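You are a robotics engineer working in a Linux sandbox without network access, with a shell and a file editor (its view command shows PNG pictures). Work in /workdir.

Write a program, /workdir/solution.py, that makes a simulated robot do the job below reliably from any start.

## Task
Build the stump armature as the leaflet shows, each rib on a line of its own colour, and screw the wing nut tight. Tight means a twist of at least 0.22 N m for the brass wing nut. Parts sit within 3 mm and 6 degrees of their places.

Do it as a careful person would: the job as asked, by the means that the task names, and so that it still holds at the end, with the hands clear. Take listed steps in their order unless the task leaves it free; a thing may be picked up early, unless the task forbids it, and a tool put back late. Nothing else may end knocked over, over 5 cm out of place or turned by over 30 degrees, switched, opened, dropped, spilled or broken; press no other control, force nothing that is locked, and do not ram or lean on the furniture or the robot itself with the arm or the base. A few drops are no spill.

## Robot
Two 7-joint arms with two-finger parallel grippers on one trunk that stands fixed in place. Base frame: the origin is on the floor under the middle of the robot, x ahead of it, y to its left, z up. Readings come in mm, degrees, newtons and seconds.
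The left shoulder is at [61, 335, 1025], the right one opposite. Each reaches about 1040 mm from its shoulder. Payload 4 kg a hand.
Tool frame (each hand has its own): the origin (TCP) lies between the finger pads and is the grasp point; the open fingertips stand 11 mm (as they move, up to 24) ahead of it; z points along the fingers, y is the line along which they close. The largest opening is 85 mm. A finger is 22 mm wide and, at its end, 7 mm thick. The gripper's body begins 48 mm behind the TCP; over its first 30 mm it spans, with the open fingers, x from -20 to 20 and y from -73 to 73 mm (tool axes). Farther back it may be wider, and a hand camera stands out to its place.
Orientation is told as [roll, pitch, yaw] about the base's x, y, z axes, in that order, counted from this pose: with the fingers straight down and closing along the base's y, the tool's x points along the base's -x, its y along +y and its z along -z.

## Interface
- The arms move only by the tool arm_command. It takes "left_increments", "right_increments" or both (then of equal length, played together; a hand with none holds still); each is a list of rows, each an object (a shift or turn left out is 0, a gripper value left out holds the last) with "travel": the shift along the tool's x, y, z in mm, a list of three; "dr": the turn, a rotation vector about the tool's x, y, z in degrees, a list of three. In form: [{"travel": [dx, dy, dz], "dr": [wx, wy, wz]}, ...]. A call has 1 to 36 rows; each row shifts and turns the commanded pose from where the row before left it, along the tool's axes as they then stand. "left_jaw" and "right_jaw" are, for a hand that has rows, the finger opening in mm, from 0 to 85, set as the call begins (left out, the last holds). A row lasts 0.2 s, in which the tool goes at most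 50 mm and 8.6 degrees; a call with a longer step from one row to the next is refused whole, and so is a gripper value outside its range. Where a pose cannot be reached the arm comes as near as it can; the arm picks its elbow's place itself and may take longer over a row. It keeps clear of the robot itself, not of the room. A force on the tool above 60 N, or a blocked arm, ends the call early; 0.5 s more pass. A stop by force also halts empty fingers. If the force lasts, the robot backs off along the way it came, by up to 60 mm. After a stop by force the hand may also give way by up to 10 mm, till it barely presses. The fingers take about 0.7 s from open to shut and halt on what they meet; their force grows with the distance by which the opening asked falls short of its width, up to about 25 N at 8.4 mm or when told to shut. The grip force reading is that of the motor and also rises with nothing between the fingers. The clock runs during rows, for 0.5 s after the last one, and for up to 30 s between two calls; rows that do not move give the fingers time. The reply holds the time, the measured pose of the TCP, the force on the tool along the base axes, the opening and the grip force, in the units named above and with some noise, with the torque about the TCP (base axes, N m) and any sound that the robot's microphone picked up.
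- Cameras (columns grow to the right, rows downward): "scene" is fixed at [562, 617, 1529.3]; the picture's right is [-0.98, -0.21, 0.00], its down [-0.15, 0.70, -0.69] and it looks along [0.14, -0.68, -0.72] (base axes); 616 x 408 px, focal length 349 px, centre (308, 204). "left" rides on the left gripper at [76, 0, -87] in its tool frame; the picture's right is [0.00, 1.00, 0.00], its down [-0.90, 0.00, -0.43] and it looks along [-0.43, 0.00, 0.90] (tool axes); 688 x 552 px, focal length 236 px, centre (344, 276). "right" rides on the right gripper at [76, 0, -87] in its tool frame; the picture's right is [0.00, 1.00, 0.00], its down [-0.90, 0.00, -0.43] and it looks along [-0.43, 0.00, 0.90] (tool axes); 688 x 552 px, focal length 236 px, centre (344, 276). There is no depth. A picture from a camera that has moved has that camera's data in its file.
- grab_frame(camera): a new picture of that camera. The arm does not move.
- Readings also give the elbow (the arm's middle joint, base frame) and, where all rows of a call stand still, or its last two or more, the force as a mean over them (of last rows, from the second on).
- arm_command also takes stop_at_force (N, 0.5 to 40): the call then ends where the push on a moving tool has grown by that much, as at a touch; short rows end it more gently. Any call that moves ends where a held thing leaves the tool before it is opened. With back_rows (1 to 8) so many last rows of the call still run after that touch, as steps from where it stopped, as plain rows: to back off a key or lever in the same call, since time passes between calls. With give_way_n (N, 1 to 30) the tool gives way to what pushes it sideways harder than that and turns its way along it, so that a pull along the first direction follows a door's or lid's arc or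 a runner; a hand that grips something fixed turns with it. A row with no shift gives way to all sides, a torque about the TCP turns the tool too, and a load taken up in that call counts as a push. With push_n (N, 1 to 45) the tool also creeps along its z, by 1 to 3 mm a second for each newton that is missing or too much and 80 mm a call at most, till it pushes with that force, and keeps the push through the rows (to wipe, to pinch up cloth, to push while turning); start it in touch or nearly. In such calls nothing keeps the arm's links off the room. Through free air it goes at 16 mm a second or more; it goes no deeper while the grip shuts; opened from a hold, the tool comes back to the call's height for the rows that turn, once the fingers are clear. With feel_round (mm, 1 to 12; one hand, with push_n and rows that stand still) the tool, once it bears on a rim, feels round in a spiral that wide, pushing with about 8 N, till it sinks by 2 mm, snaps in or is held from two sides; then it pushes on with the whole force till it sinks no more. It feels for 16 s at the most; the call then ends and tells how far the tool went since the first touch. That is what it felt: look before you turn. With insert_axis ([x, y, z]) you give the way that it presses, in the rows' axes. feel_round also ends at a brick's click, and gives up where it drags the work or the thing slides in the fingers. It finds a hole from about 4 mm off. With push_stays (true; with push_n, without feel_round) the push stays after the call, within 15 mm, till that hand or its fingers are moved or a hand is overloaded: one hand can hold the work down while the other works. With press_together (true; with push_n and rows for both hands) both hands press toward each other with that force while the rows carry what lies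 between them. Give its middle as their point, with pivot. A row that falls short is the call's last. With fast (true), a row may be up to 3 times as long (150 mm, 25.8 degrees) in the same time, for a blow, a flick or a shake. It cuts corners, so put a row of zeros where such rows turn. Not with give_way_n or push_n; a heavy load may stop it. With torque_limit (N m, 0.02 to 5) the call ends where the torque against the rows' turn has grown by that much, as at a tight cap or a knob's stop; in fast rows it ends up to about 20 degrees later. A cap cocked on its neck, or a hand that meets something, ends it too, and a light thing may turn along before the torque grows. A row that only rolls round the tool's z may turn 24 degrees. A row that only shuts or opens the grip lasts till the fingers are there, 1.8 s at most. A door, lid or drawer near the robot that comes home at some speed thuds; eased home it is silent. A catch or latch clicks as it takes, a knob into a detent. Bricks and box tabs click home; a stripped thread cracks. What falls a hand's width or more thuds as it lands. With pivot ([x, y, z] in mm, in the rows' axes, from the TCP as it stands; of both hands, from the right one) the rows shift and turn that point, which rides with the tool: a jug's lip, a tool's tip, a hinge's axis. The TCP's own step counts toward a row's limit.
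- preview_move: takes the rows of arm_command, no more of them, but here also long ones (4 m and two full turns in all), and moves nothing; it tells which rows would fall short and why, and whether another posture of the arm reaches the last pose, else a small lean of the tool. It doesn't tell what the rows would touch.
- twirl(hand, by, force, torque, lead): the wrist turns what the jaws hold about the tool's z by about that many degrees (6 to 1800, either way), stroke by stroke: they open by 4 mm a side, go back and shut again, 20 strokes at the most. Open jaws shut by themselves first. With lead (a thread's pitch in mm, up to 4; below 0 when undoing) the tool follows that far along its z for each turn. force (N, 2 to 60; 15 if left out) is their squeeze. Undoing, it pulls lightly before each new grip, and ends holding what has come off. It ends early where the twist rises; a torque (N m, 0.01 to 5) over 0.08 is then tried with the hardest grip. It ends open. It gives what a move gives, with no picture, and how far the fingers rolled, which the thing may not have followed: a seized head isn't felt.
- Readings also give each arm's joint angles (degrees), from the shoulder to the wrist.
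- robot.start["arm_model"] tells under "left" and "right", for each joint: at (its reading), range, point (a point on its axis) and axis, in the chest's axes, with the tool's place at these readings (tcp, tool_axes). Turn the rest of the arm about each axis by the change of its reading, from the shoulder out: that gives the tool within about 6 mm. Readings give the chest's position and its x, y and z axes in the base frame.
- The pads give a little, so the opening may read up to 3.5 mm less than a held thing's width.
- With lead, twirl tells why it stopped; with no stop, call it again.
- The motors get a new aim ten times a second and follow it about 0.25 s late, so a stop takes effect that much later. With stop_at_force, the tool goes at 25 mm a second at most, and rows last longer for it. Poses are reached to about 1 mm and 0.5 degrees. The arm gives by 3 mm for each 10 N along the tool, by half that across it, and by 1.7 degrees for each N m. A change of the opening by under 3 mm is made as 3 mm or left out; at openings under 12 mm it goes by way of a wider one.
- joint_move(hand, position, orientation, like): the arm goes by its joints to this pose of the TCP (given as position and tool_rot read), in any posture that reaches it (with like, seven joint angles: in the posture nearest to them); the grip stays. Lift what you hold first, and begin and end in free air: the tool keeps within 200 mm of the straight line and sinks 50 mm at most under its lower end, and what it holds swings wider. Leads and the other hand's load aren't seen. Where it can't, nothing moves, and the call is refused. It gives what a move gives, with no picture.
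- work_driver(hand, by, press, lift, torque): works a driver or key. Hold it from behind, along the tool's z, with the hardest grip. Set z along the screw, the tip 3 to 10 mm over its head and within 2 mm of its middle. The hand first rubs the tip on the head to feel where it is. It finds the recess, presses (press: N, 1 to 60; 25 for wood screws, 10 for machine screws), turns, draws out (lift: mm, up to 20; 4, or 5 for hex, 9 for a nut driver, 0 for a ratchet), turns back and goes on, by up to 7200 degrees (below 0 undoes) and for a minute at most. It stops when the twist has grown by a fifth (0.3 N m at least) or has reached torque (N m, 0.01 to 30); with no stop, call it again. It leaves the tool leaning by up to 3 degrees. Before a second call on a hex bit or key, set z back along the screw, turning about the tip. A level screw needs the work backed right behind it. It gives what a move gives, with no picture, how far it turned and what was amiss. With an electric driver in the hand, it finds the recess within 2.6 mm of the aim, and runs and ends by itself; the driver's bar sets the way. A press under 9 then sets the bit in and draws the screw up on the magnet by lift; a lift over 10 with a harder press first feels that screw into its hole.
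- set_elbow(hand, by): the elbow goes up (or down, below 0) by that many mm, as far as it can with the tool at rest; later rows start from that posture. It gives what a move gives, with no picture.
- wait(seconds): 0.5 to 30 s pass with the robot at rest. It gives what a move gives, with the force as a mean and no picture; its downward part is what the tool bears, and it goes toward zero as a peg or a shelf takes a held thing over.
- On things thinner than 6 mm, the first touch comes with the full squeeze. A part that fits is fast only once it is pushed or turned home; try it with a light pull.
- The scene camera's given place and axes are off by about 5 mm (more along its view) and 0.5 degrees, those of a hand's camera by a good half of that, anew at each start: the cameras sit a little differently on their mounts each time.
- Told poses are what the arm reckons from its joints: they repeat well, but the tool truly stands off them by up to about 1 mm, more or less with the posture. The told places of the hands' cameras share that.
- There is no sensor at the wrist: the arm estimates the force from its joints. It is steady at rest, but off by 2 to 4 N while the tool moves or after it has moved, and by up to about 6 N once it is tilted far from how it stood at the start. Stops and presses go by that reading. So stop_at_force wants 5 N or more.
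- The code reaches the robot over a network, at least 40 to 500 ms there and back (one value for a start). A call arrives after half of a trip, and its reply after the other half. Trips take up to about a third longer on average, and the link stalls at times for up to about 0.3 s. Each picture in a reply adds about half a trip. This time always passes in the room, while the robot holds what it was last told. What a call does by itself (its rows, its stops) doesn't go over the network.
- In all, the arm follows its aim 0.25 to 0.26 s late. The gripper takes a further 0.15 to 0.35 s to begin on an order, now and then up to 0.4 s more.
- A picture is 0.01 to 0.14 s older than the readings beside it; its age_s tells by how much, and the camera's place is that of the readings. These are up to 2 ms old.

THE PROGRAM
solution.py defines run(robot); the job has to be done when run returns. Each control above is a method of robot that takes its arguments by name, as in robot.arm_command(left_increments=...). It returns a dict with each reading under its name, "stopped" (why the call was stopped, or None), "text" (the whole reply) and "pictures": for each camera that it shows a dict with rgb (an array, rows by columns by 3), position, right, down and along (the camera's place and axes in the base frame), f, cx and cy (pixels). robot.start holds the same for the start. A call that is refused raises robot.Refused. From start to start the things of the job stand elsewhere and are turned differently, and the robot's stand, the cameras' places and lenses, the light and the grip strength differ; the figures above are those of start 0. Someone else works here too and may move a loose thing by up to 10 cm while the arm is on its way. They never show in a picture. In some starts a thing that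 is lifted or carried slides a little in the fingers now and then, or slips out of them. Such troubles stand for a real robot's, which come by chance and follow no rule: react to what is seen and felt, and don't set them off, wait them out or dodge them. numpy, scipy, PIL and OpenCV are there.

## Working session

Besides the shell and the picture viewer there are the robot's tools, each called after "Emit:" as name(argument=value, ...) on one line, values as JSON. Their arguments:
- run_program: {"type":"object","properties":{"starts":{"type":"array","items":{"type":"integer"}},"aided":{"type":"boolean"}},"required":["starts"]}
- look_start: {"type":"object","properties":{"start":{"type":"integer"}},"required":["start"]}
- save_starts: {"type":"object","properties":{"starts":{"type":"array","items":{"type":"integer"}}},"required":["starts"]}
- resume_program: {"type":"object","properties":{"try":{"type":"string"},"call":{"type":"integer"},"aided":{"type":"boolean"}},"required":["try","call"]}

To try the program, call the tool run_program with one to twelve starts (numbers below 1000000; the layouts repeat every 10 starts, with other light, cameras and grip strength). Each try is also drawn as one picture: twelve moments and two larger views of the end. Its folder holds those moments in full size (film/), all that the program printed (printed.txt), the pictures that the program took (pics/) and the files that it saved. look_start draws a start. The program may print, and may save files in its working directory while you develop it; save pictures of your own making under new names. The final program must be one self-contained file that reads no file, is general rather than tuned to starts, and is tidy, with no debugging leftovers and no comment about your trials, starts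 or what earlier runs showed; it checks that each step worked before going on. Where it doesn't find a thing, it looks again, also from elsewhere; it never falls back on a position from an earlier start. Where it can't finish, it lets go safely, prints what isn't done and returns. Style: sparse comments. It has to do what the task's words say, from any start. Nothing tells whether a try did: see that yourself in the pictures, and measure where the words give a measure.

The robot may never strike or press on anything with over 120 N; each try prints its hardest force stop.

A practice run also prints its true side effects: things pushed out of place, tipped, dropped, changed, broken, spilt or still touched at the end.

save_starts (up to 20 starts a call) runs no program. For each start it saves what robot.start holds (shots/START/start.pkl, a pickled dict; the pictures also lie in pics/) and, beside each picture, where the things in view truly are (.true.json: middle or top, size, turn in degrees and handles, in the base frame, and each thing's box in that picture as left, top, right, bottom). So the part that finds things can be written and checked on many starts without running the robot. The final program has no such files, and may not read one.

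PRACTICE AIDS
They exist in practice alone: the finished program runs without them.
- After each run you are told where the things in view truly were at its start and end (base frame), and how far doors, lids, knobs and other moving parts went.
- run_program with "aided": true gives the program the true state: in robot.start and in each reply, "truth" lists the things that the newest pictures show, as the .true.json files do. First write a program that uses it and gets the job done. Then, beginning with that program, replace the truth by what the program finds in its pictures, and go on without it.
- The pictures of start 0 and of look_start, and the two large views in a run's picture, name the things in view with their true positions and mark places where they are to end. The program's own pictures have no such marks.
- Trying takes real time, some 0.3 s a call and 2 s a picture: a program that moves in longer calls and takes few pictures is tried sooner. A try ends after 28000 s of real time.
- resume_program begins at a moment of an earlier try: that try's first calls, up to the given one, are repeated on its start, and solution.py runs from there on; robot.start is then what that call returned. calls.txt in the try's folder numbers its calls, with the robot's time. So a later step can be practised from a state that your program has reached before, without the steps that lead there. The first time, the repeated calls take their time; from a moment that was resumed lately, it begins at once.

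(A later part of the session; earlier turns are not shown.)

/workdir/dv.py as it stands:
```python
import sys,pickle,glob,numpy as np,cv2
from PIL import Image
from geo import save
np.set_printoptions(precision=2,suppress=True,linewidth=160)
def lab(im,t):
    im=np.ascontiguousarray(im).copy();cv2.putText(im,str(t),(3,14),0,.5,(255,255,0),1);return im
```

```bash
cd /workdir; sed -n 1,360p src/j_job.py
```

```text
# ---------------------------------------------------------------- what is where

class Bench:
    """The two arms, and what they have seen: the base, the parts built on it and those that lie loose."""

    LOOKOUTS = {'left': [(620, 220, 10), (780, 240, 35), (620, 40, 25)],
                'right': [(560, -340, 10), (680, -410, 20), (620, -150, 25)]}
    AREAS = {'left': (505, 1000, -20, 470), 'right': (505, 900, -620, -200)}
    TOURS = {'left': [(620, 130), (790, 130), (620, 330), (790, 330), (780, -90), (570, -90)],
             'right': [(600, -300), (780, -300), (570, -90), (780, -90), (600, -500), (780, -500), (660, 70)]}
    KINDS = {'left': (SPACERS, LARGE_DISC, SMALL_DISC, CROWN), 'right': (WING_NUT, STUBS, *RIBS)}

    def __init__(self, robot):
        self.robot = robot
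        self.left, self.right = Arm(robot, 'left'), Arm(robot, 'right')
        self.busy, self.base, self.slots, self.loose = self.right, None, [], []
        self.built = [Thing(kind, np.zeros(3), np.eye(3)) for kind in (BASE, POST)]

    def park(self, arm):
        p, R = np.array([500.0, 380 * arm.sign, 1060]), tool(0, 10)
        if arm.aim[2] < 1040:
            arm.go(arm.eased(at(arm.aim, 1060), arm.aim_R))
        if self.base and norm(at(arm.aim - self.base.p, 0)) < 250:
            arm.go((arm.aim + p) / 2)
        arm.jump(p, R)

    def lookouts(self, arm):
        for x, y, tilt in self.LOOKOUTS[arm.side]:
            arm.travel(np.array([x, y, 1000.0]), tool(0, tilt), jaw=85)
            yield arm.look()

    def round_views(self, arm, p):
        """Views of a place from three sides, from as low as the things round it allow."""
        cloud, az, views = self.obstacles(p), arm.facing(p), []
        z = cloud[np.linalg.norm(at(p, 0) - cloud * [1, 1, 0], axis=1) < 240, 2].max(initial=max(p[2], TABLE + 70)) + 45
        for turn, reach in ((180, 100), (-70 * arm.sign, 85), (70 * arm.sign, 85)):
            eye = at(p, z) + reach * way(az + turn) - 45 * way(az)
            arm.travel(*arm.eased(eye, tool(az, 12)), z if views else 1000, jaw=85)
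            views.append(arm.look())
        return views

    def learn_base(self, arm):
        """Find the base and, from several sides of it, how the camera sits on the hand."""
        for view in self.lookouts(arm):
            if seen := spot_base(view):
                break
        else:
            raise Failed('the base was not found')
        (p, R), views, az = seen, [view], arm.facing(seen[0])
        for turn, tilt, back in ((-40 * arm.sign, 35, 70), (0, 25, 110), (40 * arm.sign, 45, 60)):
            arm.travel(at(p, 990) - back * way(az + turn), tool(az + turn, tilt))
            views.append(arm.look())
        p, R, _ = fit(LINES, views, at(p, DECK), R, [30, 30, 0, 0, 0, 30], (8, 5, 3, 2), arm=arm)
        p, R, met = fit(LINES, views, p, R, [30, 30, 2, 0, 0, 30], (8, 6, 4, 3, 2, 2), arm=arm, pads=True)
        if met < 0.6:
            raise Again('the base was not seen clearly')
        self.base = Thing(BASE, p, R)
        log('base', p, self.base.yaw, met, arm.mount)  #DEV
        self.note(arm, view, self.KINDS[arm.side])

    def sight(self, arm, view):
        """Measure anew where the base stands; False if the view doesn't show it."""
        view, body = view.past([arm.held.on(arm).cloud] if arm.held else []), Group(self.built)

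        def fitted(p, yaw):
            return fit(body, [view], at(p, DECK), rot('z', yaw), [5, 5, 1, 0, 0, 1.5], (6, 4, 3, 2, 2))

        fits, yaw = [fitted(self.base.p, self.base.yaw)], self.base.yaw
        if fits[0][2] < 0.7:
            fits += [fitted(fits[0][0], yaw + turn) for turn in (-18, -12, -7, -3, 3, 7, 12, 18)]
            if seen := spot_base(view):
                fits.append(fitted(seen[0], yaw + wrap(azimuth(seen[1][:, 0]) - yaw, 120)))
        p, R, met = max(fits, key=lambda f: f[2])
        log('sight', p, p - self.base.p, wrap(azimuth(R[:, 0]) - self.base.yaw), met)  #DEV
        show(view, [(body, p, R)], 'sight %.2f' % met, centre=p + 70 * UP, size=260)  #DEV
        if met > 0.55:
            self.base = Thing(BASE, p, R)
        return met > 0.55

    def overlooks(self, arm):
        """Views of the armature from above."""
        az = arm.facing(self.base.p)
        tilt = 55 if arm is self.left else 25
        for turn, back, z in ((0, 57, 985), (-25 * arm.sign, 130, 1030), (25 * arm.sign, 100, 1030)):
            z += 60 * bool(arm.held)
            arm.travel(at(self.base.p, z) - back * way(az + turn), tool(az + turn, tilt), z,
                       jaw=None if arm.held else 70)
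            view = arm.look()
            if self.sight(arm, view):
                yield view

    def overlook(self, arm):
        if not (view := next(self.overlooks(arm), None)):
            raise Failed('the base was lost from sight')
        return view

    def inspect(self, arm, part, slack):
        """Where a part that was just built in is seen to be, and the view that shows it."""
        for view in self.overlooks(arm):
            if seen := self.measure(view, part, slack):
                return seen, view
        arm.lose(part.on(self.base), 'is not in its place')

    def measure(self, view, part, slack):
        """Where a part of the armature is seen to be, in the frame of the base; None if it isn't there."""
        due, others = part.on(self.base), [t for t in self.built if t is not part]
        body = Group([t.within(part) for t in [part] + others], shown=[0])
        p, R, met = fit(body, [view], due.p, due.R, slack, (5, 3, 2, 2), due.R)
        log('placed', part.kind.name, due.R.T @ (p - due.p), due.R.T @ unspin(R @ due.R.T), met)  #DEV
        show(view, [(body, p, R)], 'placed %.2f' % met, centre=due.middle, size=120)  #DEV
        return Thing(part.kind, p, R).within(self.base) if met > 0.5 else None

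    def square(self, view):
        """Measure how far the parts on the rod are turned against the lines of the base."""
        base, slack = self.base, [0.5, 0.5, 0, 0, 0, 4]
        lines, parts = (fit(Group(self.built, shown), [view], base.p, base.R, slack, (4, 3, 2, 2))[1]
                        for shown in ([0], range(2, len(self.built))))
        self.base = Thing(BASE, base.p, lines)
        self.built[2:] = [t.on(Thing(None, np.zeros(3), lines.T @ parts)) for t in self.built[2:]]
        log('square', wrap(self.base.yaw - base.yaw), self.skew)  #DEV

    @property
    def skew(self):
        return np.mean([wrap(t.yaw, 60) for t in self.built if t.kind.period == 60])

    def note(self, arm, view, kinds):
        """Add the things of these kinds that stand in a view to the list of loose things."""
        area = self.AREAS[arm.side]
        seen = [thing for kind in kinds if kind not in RIBS for thing in spot(view, kind, area, TABLE)]
        if set(kinds) & set(RIBS):
            ribs = spot_rack(view, area)
            seen += ribs
            self.slots += [rib for rib in ribs if all(norm(rib.p - slot.p) > 10 for slot in self.slots)]
        self.loose = seen + [old for old in self.loose if all(norm(old.middle - new.middle) > 15 for new in seen)]

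    def hunt(self, arm, kind, lost):
        """Search for a thing that may lie any way, first where it was lost."""
        known = [t for t in self.loose + [t.on(self.base) for t in self.built] if t.kind.tint == kind.tint]
        blanks = [t.paint for t in known] + [self.base.p + P @ self.base.R.T for P in STRIPES if kind in RIBS]

        def best(place, guesses, search):
            views = [view.past(blanks) for view in self.round_views(arm, place)]
            x0, *rest = around(place, 170)
            guesses = guesses + (glimpse(views, kind, (max(x0, 495), *rest)) if search else [])
            finds = [pin_down(views, guess) for guess in guesses]
            for sure, t in finds: log('pinned', kind.name, t.middle, t.lean, sure); show(views[0], [(kind.shape, t.p, t.R)], 'hunt %.2f' % sure)  #DEV
            return max((f for f in finds if all(norm(f[1].middle - t.middle) > 12 for t in known)),
                       key=lambda f: f[0], default=(0, None))

        finds = []
        places = [at(p, TABLE) for p in ([lost.middle] if lost else []) + self.TOURS[arm.side]]
        for n, place in enumerate(places):
            sure, thing = best(place, [lost] if lost and n == 0 else [], True)
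            if sure > 0.75 and (sure < 1.2 or norm(at(thing.middle - place, 0)) > 50):
                sure, thing = best(thing.middle, [thing], False)
            finds.append((sure, thing))
            if sure > 1.15:
                break
        sure, thing = max(finds, key=lambda f: f[0])
        if sure < 0.9:
            raise Failed(f'a {kind.name} is missing')
        thing.stray = True
        return thing

    def find(self, arm, kind):
        """All the things of a kind that are still to be built in."""
        due = kind.count - sum(t.kind is kind for t in self.built)
        lost, arm.lost = arm.lost, None
        views = iter(()) if lost else self.lookouts(arm)
        while len(things := [t for t in self.loose if t.kind is kind]) < due:
            if view := next(views, None):
                self.note(arm, view, [kind])
            else:
                self.loose.append(self.hunt(arm, kind, lost))
        return things

    def obstacles(self, near, but=None, reach=280):
        things = [t for t in self.loose if t is not but] + [t.on(self.base) for t in self.built[1:]]
        cloud = np.concatenate([t.cloud for t in things] + [self.base.p + BOARD]
                               + [slot.p + SLOT @ slot.R.T for slot in self.slots])
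        return cloud[np.linalg.norm((cloud - near)[:, :2], axis=1) < reach]

    def cost(self, arm, p, R, opening, obstacles):
        """How awkward a pose of the hand is, for the arm and for the things round it."""
        tips, body = headroom(p, R, opening)
        gap = min(clearance(p, R, opening, obstacles), body - 2)
        return arm.strain(p, R) + max(0, 12 - gap) ** 2 / 16 + 100 * (min(gap, tips) < 1)


# ---------------------------------------------------------------- taking and carrying

class Handler(Bench):
    def standing(self, arm, kind):
        """The things of a kind that stand ready; one that lies is stood up first, unless it is hemmed in."""
        for _ in range(6):
            things = self.find(arm, kind)
            fallen = [t for t in things if t.lean > 20 and kind.holds]
            upright = [t for t in things if t not in fallen]
            if not any(self.stand_up(arm, thing, 100 if upright else 250) for thing in fallen):
                if upright:
                    return upright
                break
        raise Failed(f'a fallen {kind.name} could not be stood up')

    def choose(self, arm, kind, grasps):
        """The easiest of the grasps of any loose thing of a kind, as its cost, the thing and the hand's pose."""
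        choices = []
        for thing in self.standing(arm, kind):
            obstacles = self.obstacles(thing.p, thing)
            for p, R in grasps(thing):
                off = abs(wrap(azimuth(R[:, 0]) - arm.facing(p)))
                cost = self.cost(arm, p, R, kind.span + 13, obstacles) + off / 60 + norm(p - self.base.p) / 15
                choices.append((cost - 50 * thing.stray, thing, p, R))
        return min(choices, key=lambda c: c[0])

    def hover(self, arm, p, R, opening):
        """Come down from above to a pose, in a posture that suits it."""
        above = arm.eased(at(p, max(p[2], 915 if arm is self.left else 975)), R)
        arm.travel(*above, 985, jaw=opening)
        if norm(at(p - self.base.p, 0)) > 190:
            arm.jump(*above)
        elif norm(arm.p - above[0]) > 6 or norm(unspin(arm.R @ above[1].T)) > 5:
            arm.go(above := arm.eased(at(p, 1050), R))
            arm.jump(*above)
        arm.go((p, R))

    def fetch(self, arm, kind, grasps):
        """Look closely at a thing of a kind, and take it."""
        cost, thing, p, R = self.choose(arm, kind, grasps)
        log('fetch', kind.name, thing.p, azimuth(R[:, 0]), cost)  #DEV
        self.hover(arm, p + 38 * UP - 22 * R[:, 2], R, max(50, kind.span + 13))
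        self.loose.remove(thing)
        if thing.lean < 1:
            view = arm.look()
            seen = spot(view, kind, around(thing.p, 10), thing.p[2], [thing.yaw] if kind in RIBS else None)
            if not seen:
                arm.lose(thing, 'is not where it was')
            thing = tidied([view], seen[0]) if kind is STUBS else seen[0]
            show(view, [(kind.shape, thing.p, thing.R)], 'pre')  #DEV
            if thing.lean > 90:
                self.loose.append(thing)
                raise Again('a stub stands on its head')
        self.take(arm, thing, *min(grasps(thing), key=lambda g: norm(unspin(g[1] @ R.T))), kind.span)

    def take(self, arm, thing, p, R, span):
        up, opening = unit(UP - R[:, 1] * R[2, 1]), span + 13
        above = p + 30 * up
        arm.go(*[(at(above, arm.aim[2]), R)] * (norm(at(above - arm.aim, 0)) > 24), (above, R), jaw=opening)
        if not arm.go(p, stop_at_force=8) and norm(arm.p - p) < 3:
            arm.go(arm.p + up)
        reached = norm(arm.p - p) < 4.5
        if reached:
            arm.grip(0)
        if not reached or abs(arm.width - span) > 4.5:
            arm.grip(opening)
            arm.go(arm.aim + 50 * up)
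            arm.lose(thing, 'was not gripped')
        offset = arm.R.T @ (thing.p - arm.p) * [1, 0, 1] + R.T @ (thing.p - p) * [0, 1, 0]
        arm.held, arm.taken = Thing(thing.kind, offset, R.T @ thing.R), thing

    def in_hand(self, arm, view):
        """See how the held thing sits in the fingers now."""
        kind, was = arm.held.kind, arm.held.on(arm)
        pads = Thing(None, arm.p + 12 * arm.R[:, 2], rot('z', azimuth(arm.R[:, 1]) - 90))
        body, fits = Group([was.within(pads)]), []
        slack = [1, 1, 20, 0, 0, 0] if kind in RIBS else [1.5, 1, 20, 2, 10, 2]
        for drop in (0, 6, 12, 18):
            p, R, met = fit(body, [view], pads.p - drop * UP, pads.R, slack, (6, 4, 3, 2, 2), pads.R)
            now = was.within(pads).on(Thing(None, p, R))
            tint = lookup(view.tints[kind.tint], view.project(now.p + kind.marks @ now.R.T)).mean()
            fits.append((met + 0.5 * tint + 0.05 * (drop == 0), met, now))
        _, met, now = max(fits, key=lambda f: f[0])
        log('held', kind.name, pads.R.T @ (now.p - was.p), pads.R.T @ unspin(now.R @ was.R.T), met, [int(f[0] * 100) for f in fits])  #DEV
        show(view, [(kind.shape, now.p, now.R)], 'held %.2f' % met, centre=arm.p, size=110)  #DEV
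        if met > 0.5 and (kind not in RIBS or norm(now.middle - was.middle) > 4):
            arm.held = now.within(arm)

    def crossing(self, arm, p, R, lowest=0.0):
        """The two ends of a level way to over a pose, no higher than the things between ask."""
        obstacles = self.obstacles((arm.aim + p) / 2, reach=450)
        tree, load = cKDTree(obstacles), arm.held.cloud

        def room(q, Q):
            cloud = q + load @ Q.T
            return min(clearance(q, Q, arm.width, obstacles), *headroom(q, Q, arm.width),
                       tree.query(cloud)[0].min(), cloud[:, 2].min() - TABLE)

        for z in np.arange(0, 250, 25) + max(arm.aim[2] + 55, lowest):
            ends = arm.eased(at(arm.aim, z), arm.aim_R), arm.eased(at(p, z), R)
            if all(room(*pose) > 12 for pose in arm.between(*ends[0], *ends[1], 20, 10)):
                break
        return ends

    def circle(self, arm, p, R, radial):
        """Carry round the armature, at the height of the pose, to that pose; radial: the hand turns along."""
        centre, stops = at(self.base.p, p[2]), [arm.aim + 25 * UP, arm.eased(at(arm.aim, p[2]), arm.aim_R)]
        first, last = (arm.bearing(azimuth(q - centre), centre) for q in (arm.aim, p))
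        ribs = [t.on(self.base).yaw for t in self.built if t.kind in RIBS]
        for a in np.linspace(first, last, int(abs(last - first) / 8) + 2)[:-1]:
            passing = min([abs(wrap(a - yaw)) for yaw in ribs] + [90])
            radius = max(norm(p - centre), np.interp(passing, [16, 45], [138, 100]) if radial else 140)
            stops.append(arm.eased(centre + radius * way(a), rot('z', (a - last) * radial) @ R))
        arm.go(*stops, arm.eased(p, R), turn=8.4)

    def holds(self, arm, thing, obstacles):
        """The ways to grip a thing as it lies, each as its cost, the hand's pose and the width between the pads."""
        body, found = thing.cloud, []
        for (point, across, span), side, tilt in product(thing.kind.holds, (1, -1), range(-60, 61, 15)):
            y, tip = side * thing.R @ across, tip_reach(span)
            up = unit(UP - y * y[2])
            R = np.array([np.cross(up, y), y, -up]).T @ rot('y', tilt)
            options = []
            for lift in np.arange(0, 14, 1.5):
                p = thing.p + thing.R @ point - (tip - 10) * R[:, 2] + lift * up
                on_pads = abs(lift * up @ R).max() < 10
                if on_pads and abs(y[2]) < 0.6 and headroom(p, R, span)[0] > 1.5 and clearance(p, R, span + 13, body) > 1:
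                    cost = self.cost(arm, p, R, span + 13, obstacles) + arm.strain(*arm.eased(p + 60 * UP, R)) / 2
                    options.append((cost + lift / 1.5 + 10 * abs(y[2]), p, R, span))
            found += sorted(options, key=lambda o: o[0])[:1]
        return sorted(found, key=lambda o: o[0])

    def free_place(self, arm, near):
        """A bare part of the table, well within reach."""
        tree = cKDTree(self.obstacles(near, reach=1e4)[:, :2])
        arm.travel(np.array([520.0, 370 * arm.sign, 1000]), tool(0, 20), jaw=85)
        view = arm.look()
        patch, busy = grid(range(-55, 56, 4), range(-40, 41, 4), [0]), view.steep.max(0)

        def cost(p):
            clutter = np.mean(lookup(np.maximum(busy, 1 - view.free), view.project(p + patch), 1.0) > 0.5)
            return 200 * clutter + max(0, 110 - tree.query(p[:2])[0]) / 4 + norm(p - near) / 60

        return min(grid(range(575, 636, 20), arm.sign * np.arange(200, 561, 20), [TABLE]), key=cost)

    def settings(self, arm, held, place, span):
        """The ways to set a held thing down at a place, on its foot or else on its side, with their costs."""
        kind, az, obstacles = held.kind, arm.facing(place), self.obstacles(place)
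        turns = [(abs(a) / 30 * (kind in RIBS), rot('z', az + a))
                 for a in (range(-90, 91, 15) if kind in RIBS else range(0, 360, 15))]
        turns += [(60, rot('z', az + a) @ rest @ rot('z', roll)) for rest in kind.rests for a in (0, 180)
                  for roll in range(0, 360, kind.period or 30)]
        for penalty, R in turns:
            low = (kind.shape.points @ R.T)[:, 2].min()
            goal, Q = Thing(kind, at(place - R @ kind.shape.middle, TABLE - low), R), R @ held.R.T
            p = goal.p - Q @ held.p
            if Q[2, 2] < 0.1 and abs(Q[2, 1]) < 0.1 and (fall := max(0, 1.5 - headroom(p, Q, span)[0])) < 6:
                cost = self.cost(arm, p + (fall + 0.1) * UP, Q, span + 13, obstacles)
                yield cost + penalty + 3 * Q[2, 2] + 2 * fall, goal, p, Q

    def stand_up(self, arm, fallen, limit):
        """Set a fallen thing on its foot, or so that this can be done next; False if that is too awkward."""
        kind, obstacles, plans = fallen.kind, self.obstacles(fallen.middle, fallen), []
        twins = [fallen] + [fallen.turned(fallen.R @ FLIP)] * (kind is SPACERS)
        holds = [(t, *hold) for t in twins for hold in self.holds(arm, t, obstacles)[:24] if hold[0] < limit]
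        place = holds and self.free_place(arm, fallen.middle)
        for thing, cost, p, R, span in holds:
            for more, goal, q, Q in self.settings(arm, thing.within(Thing(None, p, R)), place, span):
                turn = arm.bearing(azimuth(Q[:, 1]) + 90, q) - arm.bearing(azimuth(R[:, 1]) + 90, p)
                plans.append((cost + more + abs(turn) / 60, thing, p, R, span, goal))
```

```bash
cd /workdir; sed -n 360,700p src/j_job.py; cat src/z_dev.py; cat exp3.py; cat mk.sh lg.sh tr.sh
```

```text
                plans.append((cost + more + abs(turn) / 60, thing, p, R, span, goal))
        if not plans:
            return False
        cost, thing, p, R, span, goal = min(plans, key=lambda plan: plan[0])
        log('stand up', kind.name, thing.middle, thing.lean, 'cost', cost, p, R[:, 2], R[:, 0], 'to', goal.p, goal.yaw, goal.lean)  #DEV
        self.hover(arm, p + 45 * UP, R, span + 13)
        self.loose.remove(fallen)
        view, centred = arm.look(), Thing(kind, -kind.shape.middle, np.eye(3))
        middle, _, met = fit(Group([centred]), [view], thing.middle, thing.R, [2, 2, 0.5, 1, 1, 2], (4, 3, 2))
        log('close', middle - thing.middle, met, colour([view], kind.tint, thing.paint))  #DEV
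        show(view, [(kind.shape, thing.p + middle - thing.middle, thing.R)], 'close %.2f' % met)  #DEV
        if met < 0.35:
            arm.lose(thing, 'is not where it was')
        shift = middle - thing.middle
        self.take(arm, Thing(kind, thing.p + shift, thing.R), p + shift, R, span)
        self.set_down(arm, goal)
        return True

    def set_down(self, arm, goal):
        p, R = arm.holding(goal)
        arm.go(*self.crossing(arm, p, R, p[2] + 40), (p + 40 * UP, R))
        if norm(arm.p - p - 40 * UP) > 6 or norm(unspin(arm.R @ R.T)) > 5:
            arm.go(above := arm.eased(p + 120 * UP, R))
            arm.jump(*above)
            arm.go((p + 40 * UP, R))
        self.in_hand(arm, arm.look())
        p, R = arm.holding(goal)
        arm.settle(p + 12 * UP, R)
        arm.probe(p - 5 * UP, 5, 17)
        log('down', arm.held.on(arm).p - goal.p)  #DEV
        arm.grip(min(85, arm.width + 18))
        arm.go(arm.aim + 4 * UP - 35 * arm.aim_R[:, 2], arm.aim + 70 * UP - 50 * arm.aim_R[:, 2])
        goal.stray = True
        self.loose.append(goal)


# ---------------------------------------------------------------- the steps

class Job(Handler):
    LEAN = 55

    def hub_grasps(self, thing):
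        for az in range(30, 390, 60) if thing.kind.period else range(0, 360, 10):
            for tilt in (self.LEAN, 40)[:1 + thing.stray]:
                R = thing.R @ tool(az, tilt)
                if abs(wrap(azimuth(R[:, 0]) - self.left.facing(thing.p))) < 95 + 40 * thing.stray:
                    yield thing.p + thing.R @ ((thing.kind.floor + 24) * UP - 12 * way(az)), R

    def above_rod(self, arm, R, z):
        """The pose near the axes R that holds the thing upright over the rod, its flats turned to the rod's."""
        held = R @ arm.held.R
        held = spin(np.cross(held[:, 2], UP) * 57.3) @ held
        turn = wrap(self.base.yaw - azimuth(held[:, 0]), 60) if arm.held.kind.period == 60 else 0
        return arm.holding(Thing(arm.held.kind, at(self.base.p, z), rot('z', azimuth(held[:, 0]) + turn)))

    def over_rod(self, arm, R):
        """Bring the held thing low to the side of the base, then up and over the tip of the rod."""
        p, Q = self.above_rod(arm, R, TIP + 20)
        aside = p + [0, 160 * arm.sign, 0]
        arm.go(*self.crossing(arm, aside, Q), (aside, Q))
        self.line_up(arm, R)

    def line_up(self, arm, R):
        view = arm.look()
        self.in_hand(arm, view)
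        if not self.sight(arm, view):
            self.overlook(arm)
        arm.go(self.above_rod(arm, R, TIP + 20))
        self.in_hand(arm, arm.look())
        arm.settle(*self.above_rod(arm, R, TIP + 5))

    def stack(self, kind, level):
        arm, part = self.left, Thing(kind, level * UP, np.eye(3))
        self.fetch(arm, kind, self.hub_grasps)
        try:
            self.thread_on(arm, level)
        except Again:
            if norm(at(arm.lost.p - self.base.p, 0)) > 15:
                raise
        arm.grip(kind.span + 20)
        arm.go(arm.aim + 6 * UP, arm.aim + 14 * UP - 45 * way(azimuth(arm.R[:, 0])))
        seen, _ = self.inspect(arm, part, [2, 2, 0, 0, 0, 10 * bool(kind.period)])
        arm.lost = None
        self.built.append(Thing(kind, part.p, seen.R))

    def thread_on(self, arm, level):
        R = tool(arm.facing(self.base.p), self.LEAN)
        self.over_rod(arm, R)
        for n in range(7):
            arm.probe(arm.aim - (arm.held.on(arm).p[2] - DECK - level + 8) * UP, 12, 16)
            short = arm.held.on(arm).p[2] - DECK - level
            log('seat', short, arm.held.on(arm).p - self.base.p)  #DEV
            if 2.5 < short < 20:
                self.in_hand(arm, arm.look())
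                short = arm.held.on(arm).p[2] - DECK - level
            if short < 2.5:
                return
            if n % 3 < 2:
                arm.feel(-UP, 12, 5)
            else:
                arm.go(arm.aim + (TIP + 20 - arm.held.on(arm).p[2]) * UP)
                self.line_up(arm, R)
        raise Failed(f'the {arm.held.kind.name} did not go down the rod')

    def rib_grasps(self, rib):
        yield rib.p + rib.R @ [38, 0, 111], rib.R @ tool(0, 12)

    def slide_in(self, kind, line):
        arm, slot = self.right, line + self.skew

        def rib(r, z):
            return Thing(kind, r * way(slot) + z * UP, rot('z', slot)).on(self.base)

        def push(z):
            """Slide the rib in, then rock the hand so that the foot gets home as well as the top."""
            arm.probe(arm.holding(rib(21, z))[0], 7, 16)
            now = arm.held.on(arm).within(self.base).p
            log('deck', z, 'in', now @ rot('z', slot))  #DEV
            if now @ way(slot) > 28:
                return False
            pads, turn = arm.aim + 12 * arm.aim_R[:, 2], spin(4 * arm.held.on(arm).R[:, 1])
            arm.go((pads + turn @ (arm.aim - pads), turn @ arm.aim_R), turn=1.5)
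            return True

        self.fetch(arm, kind, self.rib_grasps)
        self.circle(arm, *arm.holding(rib(62, 46)), radial=True)
        for lift in (0.6, 1.3, 0.1, 0.6):
            view = arm.look()
            self.in_hand(arm, view)
            self.sight(arm, view)
            arm.go(arm.holding(rib(60, 14)))
            if not arm.probe(arm.holding(rib(60, -10))[0], 6, 16):
                raise Failed('a rib did not meet the base')
            z = arm.held.on(arm).p[2] - self.base.p[2] + lift
            arm.settle(*arm.holding(rib(56, z)))
            if push(z):
                break
            arm.go(arm.holding(rib(62, z)), arm.holding(rib(62, 46)))
        else:
            raise Failed('a rib did not go into its slots')
        for tries in range(3, -1, -1):
            arm.grip(22)
            arm.go(arm.aim + 50 * UP)
            aimed = self.base
            seen, view = self.inspect(arm, rib(24, 0).within(aimed), [8, 3, 0, 1, 3, 3])
            self.square(view)
            if norm(seen.p) < 25.6 and abs(self.skew) < 1.6 or not tries:
                return self.built.append(Thing(kind, 24 * way(line + self.skew), rot('z', line + self.skew)))
            self.base = aimed
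            thing = rib(max(24, norm(seen.p) - 1), 0)
            p, R = next(self.rib_grasps(thing))
            arm.travel(p + 45 * UP, R, 975, jaw=22)
            self.take(arm, thing, p, R, kind.span)
            slot -= self.skew
            arm.go(arm.holding(rib(norm(thing.within(aimed).p), 0.3)))
            push(0.3)

    def nut_grasps(self, nut):
        for az in (-90, 90):
            yield nut.p + 25 * nut.R[:, 2], nut.R @ tool(az, 0)

    def start_nut(self):
        arm = self.right
        self.fetch(arm, WING_NUT, self.nut_grasps)
        R = tool(arm.facing(self.base.p) + 100, 0)
        self.over_rod(arm, R)
        for _ in range(4):
            arm.probe(arm.aim - 18 * UP, 5, 18)
            if arm.held.on(arm).p[2] > TIP - 1.2:
                arm.feel(-UP, 6, 4)
            log('nut down', arm.held.on(arm).p - self.base.p)  #DEV
            arm.roll(180, 12)
            low = arm.p[2]
            if arm.probe(arm.aim + 10 * UP, 6) and arm.p[2] < low + 3:
                return arm.grip(56)
            arm.go(arm.aim + 20 * UP, self.above_rod(arm, R, TIP + 20))
            self.line_up(arm, R)
        raise Failed('the wing nut did not take the thread')

    def tighten(self):
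        """Half turns with the hub between the fingers, which bear on the wings; small steps once it is seated."""
        arm, idle, twists, seated = self.right, [], [0], False
        first, yaw = arm.facing(self.base.p) + 100, self.base.yaw

        def turned():
            return (first - azimuth(arm.aim_R[:, 0]) + 60) % 360 - 60

        def nudged():
            arm.roll(3, 1.5, rest=2)
            return arm.twist

        arm.go((at(self.base.p, TIP + 23), tool(azimuth(arm.R[:, 0]) + 90, 0)))
        for _ in range(45):
            if seated:
                twists.append(np.mean([nudged() for _ in range(4)]) - np.median(idle or [0]))
                self.sight(arm, arm.look())
                log('twist', twists[-1], np.median(idle or [0]), wrap(self.base.yaw - yaw))  #DEV
                if np.mean(twists[-2:]) > (0.25 if wrap(yaw - self.base.yaw) > 4 else 0.33):
                    break
                seated = twists[-1] > 0.1
            else:
                seated = not arm.roll(max(10, 180 - turned()), 9, jaw=0, torque_limit=0.3)
                idle += [arm.twist] * (not seated)
            if not 12 < arm.width < 30:
                raise Failed('the wing nut is not between the fingers')
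            if turned() > (215 if seated else 170):
                arm.roll(-186, 22, jaw=54, sink=0.6 * (arm.aim[2] > TIP + 16))
                if seated:
                    arm.roll(6, 3, jaw=0)
        else:
            raise Failed('the wing nut did not get tight')
        arm.grip(54)
        nut = Thing(WING_NUT, 154.5 * UP, rot('z', azimuth(arm.R[:, 0]) + 28 - self.base.yaw))
        if not (seen := self.measure(arm.look(), nut, [1, 1, 6, 0, 0, 20])) or seen.p[2] > 156.5:
            print('The wing nut is tight, but was not seen down on the cap.')
        arm.go(arm.aim + 30 * UP)
        self.built.append(seen or nut)
        view = self.overlook(arm)
        self.built = [t.kind in RIBS and self.measure(view, t, [2, 4, 0, 1, 1, 4]) or t for t in self.built]

    def push_on(self, n):
        arm, rib = self.right, [t for t in self.built if t.kind is BLUE_RIB][n]

        def seat():
            return Thing(STUBS, PIN_FOOT, PIN_AXES).on(rib.on(self.base))

        def grasps(tilt, stub):
            for turn in range(0, 360, 15):
                R = stub.R @ tool(turn, tilt)
                yield stub.p + 32 * stub.R[:, 2] - 10 * R[:, 2], R

        def best(tilt):
            cost, R = min(((self.cost(arm, p, R, 30, obstacles) + arm.strain(p + 30 * axis, R), R)
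                           for p, R in grasps(tilt, seat())), key=lambda c: c[0])
            return cost + self.choose(arm, STUBS, lambda stub: grasps(tilt, stub))[0], tilt, R

        def stub(out):
            turned = R @ arm.held.R
            return arm.holding(Thing(STUBS, seat().p + out * axis, spin(np.cross(turned[:, 2], axis) * 57.3) @ turned))

        def short():
            log('stub in', arm.held.on(arm).within(seat()).p)  #DEV
            return (arm.held.on(arm).p - seat().p) @ axis

        axis, obstacles = seat().R[:, 2], self.obstacles(seat().p)
        cost, tilt, R = min(map(best, range(0, 61, 10)), key=lambda c: c[0])
        log('stub plan', cost, tilt, azimuth(R[:, 0]), R[:, 2])  #DEV
        self.fetch(arm, STUBS, lambda stub: grasps(tilt, stub))
        self.circle(arm, *stub(48), radial=False)
        for _ in range(4):
            view = arm.look()
            self.in_hand(arm, view)
            self.sight(arm, view)
            arm.settle(*stub(25))
            arm.probe(stub(-6)[0], 8, 31)
            if short() > 14:
                arm.feel(-axis, 10, 4)
            if 1.5 < short() < 14:
                arm.probe(arm.aim - (short() + 6) * axis, 16, 20)
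            if short() < 3.5:
                break
            arm.go(arm.aim + (48 - short()) * axis)
        else:
            raise Failed('a stub did not go onto its pin')
        arm.grip(32)
        arm.go(arm.aim - 40 * arm.aim_R[:, 2])
        self.built.append(self.inspect(arm, seat().within(self.base), [3, 3, 10, 3, 3, 0])[0])

    def steps(self):
        for arm in (self.right, self.left):
            yield arm, self.learn_base, arm
        for level, disc in ((0, LARGE_DISC), (44, SMALL_DISC), (88, SMALL_DISC)):
            yield self.left, self.stack, SPACERS, level
            yield self.left, self.stack, disc, level + 20
        side = self.right.bearing(-70, self.base.p)
        for kind, first in zip(RIBS, (0, 60)):
            for line in sorted(range(first, 360, 120),
                               key=lambda a: -abs(self.right.bearing(self.base.yaw + a, self.base.p) - side)):
                yield self.right, self.slide_in, kind, line
        yield self.left, self.stack, CROWN, 124
        yield self.right, self.start_nut
        yield self.right, self.tighten
        for n in range(3):
            yield self.right, self.push_on, n

    def attempt(self, step, *args):
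        for _ in range(8):
            try:
                return step(*args)
            except Again as trouble:
                log('AGAIN', trouble)  #DEV
                print(f'Trying again: {trouble}.')
        raise Failed('a step kept going wrong')

    def build(self):
        resume(self) or [self.park(arm) for arm in (self.left, self.right)]  #DEV
#FIN        self.park(self.left)
#FIN        self.park(self.right)
        for n, (arm, step, *args) in enumerate(self.steps()):  #DEV
#FIN        for arm, step, *args in self.steps():
            if skip(self, n): continue  #DEV
            if arm is not self.busy:
                self.park(self.busy)
                self.busy = arm
                if step != self.learn_base:
                    self.overlook(arm)
            self.attempt(step, *args)
        self.park(self.busy)

    def give_up(self, trouble):
        """Tell what is left to do, put back what the hand holds and get clear."""
        arm, kinds = self.busy, [*self.KINDS['left'], *self.KINDS['right']]
        left = [f'{n} x {kind.name}' for kind in kinds if (n := kind.count - sum(t.kind is kind for t in self.built))]
        print(f'Stopped: {trouble}. Not built in: {", ".join(left) or "nothing"}.')
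        with suppress(Again, self.robot.Refused):
            if arm.held:
                self.set_down(arm, arm.taken)
        with suppress(self.robot.Refused):
            arm.grip(min(85, arm.width + 20))
            self.park(arm)


def run(robot):
    job = Job(robot)
    try:
        job.build()
    except (ValueError, TypeError, AttributeError, IndexError, KeyError, NameError):  #DEV
        import traceback; traceback.print_exc(file=_LOG); print('BUG')  #DEV
    except (Failed, robot.Refused) as trouble:
        import traceback; traceback.print_exc(file=_LOG)  #DEV
        job.give_up(trouble)
    finally:  #DEV
        dump()  #DEV
import pickle,time as _time
from PIL import Image as _Image
_LOG=open('log.txt','w');_V=[];_IM=[];_T=[0]
def log(*a):
    print('%.0f'%_T[0],*[np.round(x,1).tolist() if isinstance(x,np.ndarray) else round(float(x),2) if isinstance(x,(float,np.floating)) else x for x in a],file=_LOG,flush=True)
def trace(s,what,p,R,opt=None):
    e=unspin(s.R@R.T);_T[0]=s.reply['t']
    log('  ',s.side[0],what,np.round(p,1),'err',s.p-p,e,'F',s.force,'T',s.reply[s.side+'_torque'][2],'w',s.width,s.joints.round().astype(int).tolist(),opt or '',(s.stopped or '')[:75], s.reply.get('sound','') or '')
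def keep(v,arm):
    v.n=len(_V);_V.append((arm.side,v.p,v.R,v.width,arm.mount.copy(),arm.wood,_T[0]))
def show(v,items,text,centre=None,size=None):
    sh,p,R=items[0];c=p+R@sh.middle if centre is None else centre
    half=min(250,max(25,.5*v.f*(size or 1.27*norm(sh.points.max(0)-sh.points.min(0)))/max(60,(c-v.C)@v.M[:,2])))
    sc=240/(2*half);x0,y0=np.round(v.project(c)-half)
    M=np.array([[sc,0,-x0*sc+(sc-1)/2],[0,sc,-y0*sc+(sc-1)/2]])
    im=cv2.warpAffine((np.clip(np.clip(v.rgb,0,9)**.7/1.35,0,1)*255).astype(np.uint8),M,(240,240),flags=cv2.INTER_CUBIC)
    for sh,p,R in items:
        P,_=sh.edges(v,p,R)
        for q in np.round(v.project(p+P@R.T)@M[:,:2].T+M[:,2]).astype(int):
            if 0<=q[0]<240 and 0<=q[1]<240: im[q[1],q[0]]=(0,255,0)
    cv2.putText(im,'%d %s'%(v.n,text),(2,12),0,.42,(255,0,0),1);_IM.append(im)
def dump():
    pickle.dump(_V,open('views.pkl','wb'))
    for j in range(0,len(_IM),32):
        ims=_IM[j:j+32];W=np.zeros((240*((len(ims)+7)//8),240*8,3),np.uint8)
        for k,i in enumerate(ims): W[240*(k//8):240*(k//8+1),240*(k%8):240*(k%8+1)]=i
        _Image.fromarray(W).save('fits%d.jpg'%(j//32),quality=88)
def truth(robot,name,rep=None):
    return [t for t in (rep or robot.start).get('truth',[]) if name in t['name']]
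_ST={};RESUME=None
def _pk(t): return (t.kind.name,t.p,t.R)
def _up(t): return Thing(next(k for k in [*globals().values()] if isinstance(k,Kind) and k.name==t[0]),t[1],t[2])
def skip(job,n):
    if RESUME and n<RESUME['n']: return True
    _ST[n]=dict(n=n,t=_T[0],arms={a.side:(a.mount,a.wood,a.aim,a.aim_R) for a in (job.left,job.right)},base=job.base and _pk(job.base),slots=[_pk(t) for t in job.slots],loose=[_pk(t) for t in job.loose],built=[_pk(t) for t in job.built],busy=job.busy.side)
    pickle.dump(_ST,open('states.pkl','wb'));log('STEP',n)
def resume(job):
    if not RESUME: return False
    for a in (job.left,job.right): a.mount,a.wood=RESUME['arms'][a.side][:2]
    job.base,job.slots,job.loose,job.built,job.busy=_up(RESUME['base']),[_up(t) for t in RESUME.get('slots',[])],[_up(t) for t in RESUME['loose']],[_up(t) for t in RESUME['built']],getattr(job,RESUME['busy'])
    return True

import random
_play=Arm.play;DROP=[None];TR=[[]];PDROP={'spacer':.3,'large disc':.2,'small disc':.2,'cap':.3,'red rib':.4,'blue rib':.4,'wing nut':.7,'stub':.4}
def play(self,poses,jaw=None,**o):
    if DROP[0] is not None and self.held and len(poses)>3 and not o:
        k=min(DROP[0],len(poses)-2);DROP[0]=None
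        _play(self,poses[:k-1]);h=self.held;self.held=None
        _play(self,poses[k-1:k+2],self.width+14);log('DROP',h.kind.name,k,h.on(self).p)
        self.held=h;_play(self,[(self.aim,self.aim_R)],0)
    return _play(self,poses,jaw,**o)
Arm.play=play
_look=Arm.look
def look(self):
    class P:
        def __init__(s,r): s.r=r
        def grab_frame(s,**k):
            r=s.r.grab_frame(**k);TR.append(r.get('truth',[]));return r
    r=self.robot;self.robot=P(r)
    try: return _look(self)
    finally: self.robot=r
Arm.look=look
_fetch=Job.fetch;DONE=set()
def fetch(self,arm,kind,grasps):
    _fetch(self,arm,kind,grasps)
    if len(self.built) not in DONE:
        DONE.add(len(self.built))
        if random.random()<PDROP[kind.name]: DROP[0]=random.randint(4,15)
Job.fetch=fetch
_hunt=Job.hunt
def hunt(self,arm,kind,lost):
    t=None
    try: t=_hunt(self,arm,kind,lost);return t
    finally:
        key={'cap':'crown'}.get(kind.name,kind.name.split()[0])
        c=[x for T in TR[-3:] for x in T if key in x['name']]
        log('HUNTED',kind.name,t and t.middle,t and t.lean,'truth',sorted({tuple(x['centre']) for x in c},key=lambda p:norm(np.array(p)-t.middle) if t else 0)[:1 if t else 4])
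        pickle.dump(TR,open('truths.pkl','wb'))
Job.hunt=hunt
#!/bin/sh
cd /workdir
if [ "$1" = final ]; then cat src/[a-y]_*.py | grep -v '#DEV' | sed 's/^#FIN//' > solution.py; else cat src/[a-z]_*.py > solution.py; fi
python3 -m py_compile solution.py && wc -l solution.py
#!/bin/sh
# lg.sh RUN : the events of a run
grep -E 'STEP|DROP|AGAIN|HUNTED|stand up|close|^[0-9]+ down|REFUSED|Error|Failed|60 N|blocked|over the limit' runs/$1/log.txt | awk '/STEP/{s=$0;next}{if(s)print s;s="";print}' | sed 's/\.[0-9]*\([],)]\)/\1/g; s/err.* F / F /' | cut -c1-${2:-170}
#!/bin/sh
# tr.sh RUN t0 t1 : compact trace
awk -v a=$2 -v b=$3 '$1>=a && $1<=b' runs/$1/log.txt | python3 -c "
import sys,re
for l in sys.stdin:
    l=re.sub(r'-?\d+\.\d+',lambda m:('%.0f' if abs(float(m[0]))>20 else '%.1f')%float(m[0]) if abs(float(m[0]))>1.5 or ' play ' not in l else '%.0f'%float(m[0]),l).replace(', ',',').replace('-0,','0,').replace('-0]','0]').replace('[0,0,0]','0').replace('(right hand): ','').replace('(left hand): ','').replace('stopped in row','STOP').replace('the force on the tool','F')
    print(re.sub(' +',' ',l).strip()[:${4:-190}])"
```

```bash
cd /workdir; ls runs | tail -12; for s in 41 46; do echo == $s; ./lg.sh 020_start$s 200 | tail -32; done; cat t25.py; cat ld.py | head -80
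```

```text
017_start24
017_start25
017_start26
017_start27
018_start20
018_start27
019_start30
019_start33
020_start41
020_start44
020_start45
020_start46
== 41
47 STEP 2
71 DROP spacer 9 [654, 53, 949]
73 AGAIN the spacer slipped out
78 HUNTED spacer [659, 53, 758] 0.92 truth [(658, 53, 759)]
233 STEP 6
248 DROP spacer 6 [645, 154, 794]
249 AGAIN the spacer slipped out
280 HUNTED spacer [637, 232, 750] 0.0 truth [(636, 231, 750)]
492 STEP 12
506 DROP blue rib 12 [656, -207, 810]
507 AGAIN the blue rib slipped out
548 HUNTED blue rib [699, -304, 761] 81.52 truth [(696, -303, 761)]
555 stand up blue rib [699, -304, 761] 81.52 cost 6.98 [719, -347, 783] [0, 0, -0] [0, -0, -0] to [546, -518, 740] -37.09 0.0
561 close [-2, -1, -0] 0.92 0.7
573    r play [559, -539, 895]  F [-0, 2, -1] T -0.34 w 48.7 [-90, 86, -77, 94, 8, 39, 90]  stopped in row 29 (right hand): the arm was blocked (upper arm on something 
583 down [0, 0, 2]
622 STEP 13
636 DROP blue rib 8 [681, -239, 809]
637 AGAIN the blue rib slipped out
675 HUNTED blue rib [633, -239, 757] 90.26 truth [(630, -238, 757)]
    raise Failed(f'a fallen {kind.name} could not be stood up')
<run_path>.Failed: a fallen blue rib could not be stood up
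== 46
320 down [0, -0, 0]
404 STEP 8
433 DROP red rib 13 [698, -108, 809]
434 AGAIN the red rib slipped out
464 HUNTED red rib [824, -206, 744] 90.11 truth [(824, -205, 744)]
471 stand up red rib [824, -206, 744] 90.11 cost 71.47 [839, -224, 765] [0, -0, -0] [0, -0, 0] to [586, -615, 744] 157.91 90.0
477 close [-0, -0, -0] 0.93 1.0
493 down [0, -0, 0]
500 stand up red rib [575, -540, 744] 90.0 cost 9.76 [610, -495, 763] [-0, -0, -0] [0, 0, -0] to [596, -395, 740] -6.84 0.0
508 close [1, -1, -0] 0.92 0.72
517 AGAIN the red rib was not gripped
529 HUNTED red rib [581, -543, 743] 89.73 truth [(582, -542, 744)]
558 stand up red rib [581, -543, 743] 89.73 cost 11.13 [615, -506, 762] [-0, 0, -1] [0, 0, -0] to [599, -415, 740] 23.16 0.0
568 close [0, -0, -0] 0.92 0.93
588 down [-0, -0, -4]
646 STEP 9
662 DROP red rib 8 [672, -158, 810]
664 AGAIN the red rib slipped out
696 HUNTED red rib [642, -282, 743] 89.97 truth [(643, -281, 744)]
733 STEP 10
736 stand up red rib [642, -282, 743] 89.97 cost 116.97 [596, -300, 763] [-0, 0, -1] [0, 0, 0] to [538, -525, 740] -22.09 0.0
742 close [0, -0, -0] 0.92 0.93
752 AGAIN the red rib was not gripped
760 HUNTED red rib [647, -284, 743] 90.07 truth [(647, -283, 744)]
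781 stand up red rib [647, -284, 743] 90.07 cost 16.44 [617, -285, 763] [-0, 0, -1] [-0, -0, 0] to [544, -564, 740] 37.91 0.0
789 close [-0, 1, -0] 0.92 0.92
806 down [-0, -0, 1]
835 DROP red rib 11 [574, -321, 810]
836 AGAIN the red rib slipped out
1005 HUNTED red rib None None truth [(685, -67, 829), (577, -85, 829), (669, -427, 775)]
    raise Failed(f'a {kind.name} is missing')
<run_path>.Failed: a red rib is missing
from ld import *
import time,sys
class RB:
    class Refused(Exception): pass
    start=pickle.load(open(sorted(glob.glob('shots/*/start.pkl'))[0],'rb'))
K={k.name:k for k in [*globals().values()] if isinstance(k,Kind)}
up=lambda t:Thing(K[t[0]],t[1],t[2])
S=pickle.load(open('runs/019_start33/states.pkl','rb'))
rng=np.random.default_rng(int(sys.argv[1]))
J=Job(RB)
def plan(arm,thing,place):
    plans=[];H=[(t,*h) for t in [thing]+[thing.turned(thing.R@FLIP)]*(thing.kind is SPACERS) for h in J.holds(arm,t,J.obstacles(t.middle))[:24]]
    for thing,cost,p,R,span in H:
        for more,goal,q,Q in J.settings(arm,thing.within(Thing(None,p,R)),place,span):
            turn=arm.bearing(azimuth(Q[:,1])+90,q)-arm.bearing(azimuth(R[:,1])+90,p)
            plans.append((cost+more+abs(turn)/60,cost,more,p,R,span,goal,Q))
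    return len(H),min(plans,key=lambda x:x[0],default=None)
for kind,n,arm,area in ((WING_NUT,15,J.right,(520,720,-520,-230)),(STUBS,17,J.right,(520,720,-480,-230)),(SPACERS,2,J.left,(600,850,50,400))):
    st=S[n];J.base=up(st['base']);J.slots=[up(t) for t in st['slots']];J.built=[up(t) for t in st['built']];J.loose=[up(t) for t in st['loose']]
    J.loose.remove(next(t for t in J.loose if t.kind is kind))
    for i in range(9 if kind is WING_NUT else 5):
        while True:
            R=rot('z',rng.uniform(0,360))@kind.rests[rng.integers(len(kind.rests))]
            c=np.array([rng.uniform(*area[:2]),rng.uniform(*area[2:]),0])
            t=Thing(kind,at(c-R@kind.shape.middle,TABLE-(kind.shape.points@R.T)[:,2].min()),R)
            ob=J.obstacles(t.middle)
            d=cKDTree(ob[:,:2]).query(t.cloud[:,:2])[0].min()
            if d>4: break
        t0=time.time();nh,pl=plan(arm,t,np.array([595,(-500 if kind in RIBS else -330) if arm is J.right else 400,740.]))
        print(kind.name,np.round(t.middle),'az',round(azimuth(R[:,2])),'gap %d'%d,'holds',nh,pl and ('cost %.0f=%.0f+%.0f span %d z %.2f -> lean %d zQ %.2f camz %.1f %.1f'%(*pl[:3],pl[5],pl[4][2,2],pl[6].lean,pl[7][2,2],pl[4][2,0],pl[7][2,0])),'%.1fs'%(time.time()-t0))
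from dv import *
import glob as _g
for _f in sorted(_g.glob('/workdir/src/[a-y]_*.py')): exec(compile(open(_f).read(),_f,'exec'))
class FA:
    def __init__(s,side): s.side=side;s.mount=np.zeros(6);s.wood=None
def load(path):
    LOG,tr=pickle.load(open(path,'rb'))[:2]
    arms={'left':FA('left'),'right':FA('right')};out=[]
    for side,pic,p,R,w,tag in LOG:
        a=arms[side];a.p,a.R,a.width=p,R,w
        v=View(pic,a);v.tag=tag;v.side=side;v.raw=pic['rgb'];v.arm=a;out.append(v)
    return out,tr,arms
S6=[10,11,12,13,14,15,16,18]
def T(tr,name): return [t for t in tr if name in t['name']]
def pick(vs,side,tag): return [v for v in vs if v.side==side and v.tag.startswith(tag)]
def u8(x,lo,hi): return (np.clip((x-lo)/(hi-lo),0,1)*255).astype(np.uint8)
def overlay(v,items,half=None,sc=4,c=None,size=None):
    c=items[0][1]+items[0][2]@items[0][0].points.mean(0) if c is None else c
    uv=v.project(c);half=half or 50
    x0,y0=np.round(uv-half).astype(int)
    if size: sc=size/(2*half)
    M=np.array([[sc,0,-x0*sc+(sc-1)/2],[0,sc,-y0*sc+(sc-1)/2]])
    im=cv2.warpAffine(u8(np.clip(v.rgb,0,9)**.7,0,1.35),M,(int(2*half*sc),)*2,flags=cv2.INTER_CUBIC)
    for sh,p,R in items:
        P,_=sh.edges(v,p,R)
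        if len(P)==0: continue
        for q in v.project(p+P@R.T)@M[:,:2].T+M[:,2]: cv2.circle(im,tuple(np.round(q).astype(int).tolist()),1,(0,255,0),-1)
    return im
def loadc(s):
    vs,tr,arms=load('runs/006_start%d/log.pkl'%s)
    B=T(tr,'base')[0];b=at(B['centre'],764)
    for side in ('left','right'):
        V=pick(vs,side,'base')+pick(vs,side,'survey')[:1]
        p,R,q=fit(LINES,V,b,rot('z',B['yaw']),[30,30,0,0,0,30],(8,5,3,2),arm=arms[side])
        p,R,q=fit(LINES,V,p,R,[30,30,2,0,0,30],(8,6,4,3,2,2),arm=arms[side],pads=True)
        for v in vs:
            if v.side==side: v.remount(arms[side].mount);v.free=v.past_hand(v.free.shape)
        arms[side].base=p,R,q
    return vs,tr,arms
def loadrun(run):
    import geo,os
    d=glob.glob('/workdir/runs/%s*'%run)[0]
    meta=pickle.load(open(d+'/views.pkl','rb'))
    files=[f for f in sorted(glob.glob(d+'/pics/*.png'),key=lambda f:int(os.path.basename(f).split('_')[0])) if not os.path.basename(f).startswith('000') and 'scene' not in f][-len(meta):]
    st=pickle.load(open(d+'/state.pkl','rb')) if os.path.exists(d+'/state.pkl') else {}
    class L:
        def __len__(s): return len(meta)
        def __getitem__(s,i):
            side,p,R,w,mount,wood,t=meta[i][:7]
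            a=FA(side);a.p,a.R,a.width,a.mount,a.wood=p,R,w,st[side][0] if side in st else mount,wood
            if side in st: a.base,a.yaw=st[side][2:4]
            pic=geo.cam(files[i]);v=View(pic,a);v.raw=pic['rgb'];v.arm=a;v.side=side;v.t=t;v.n=i;v.file=files[i];return v
    return L()
def log(*a): pass
def show(*a,**k): pass
```

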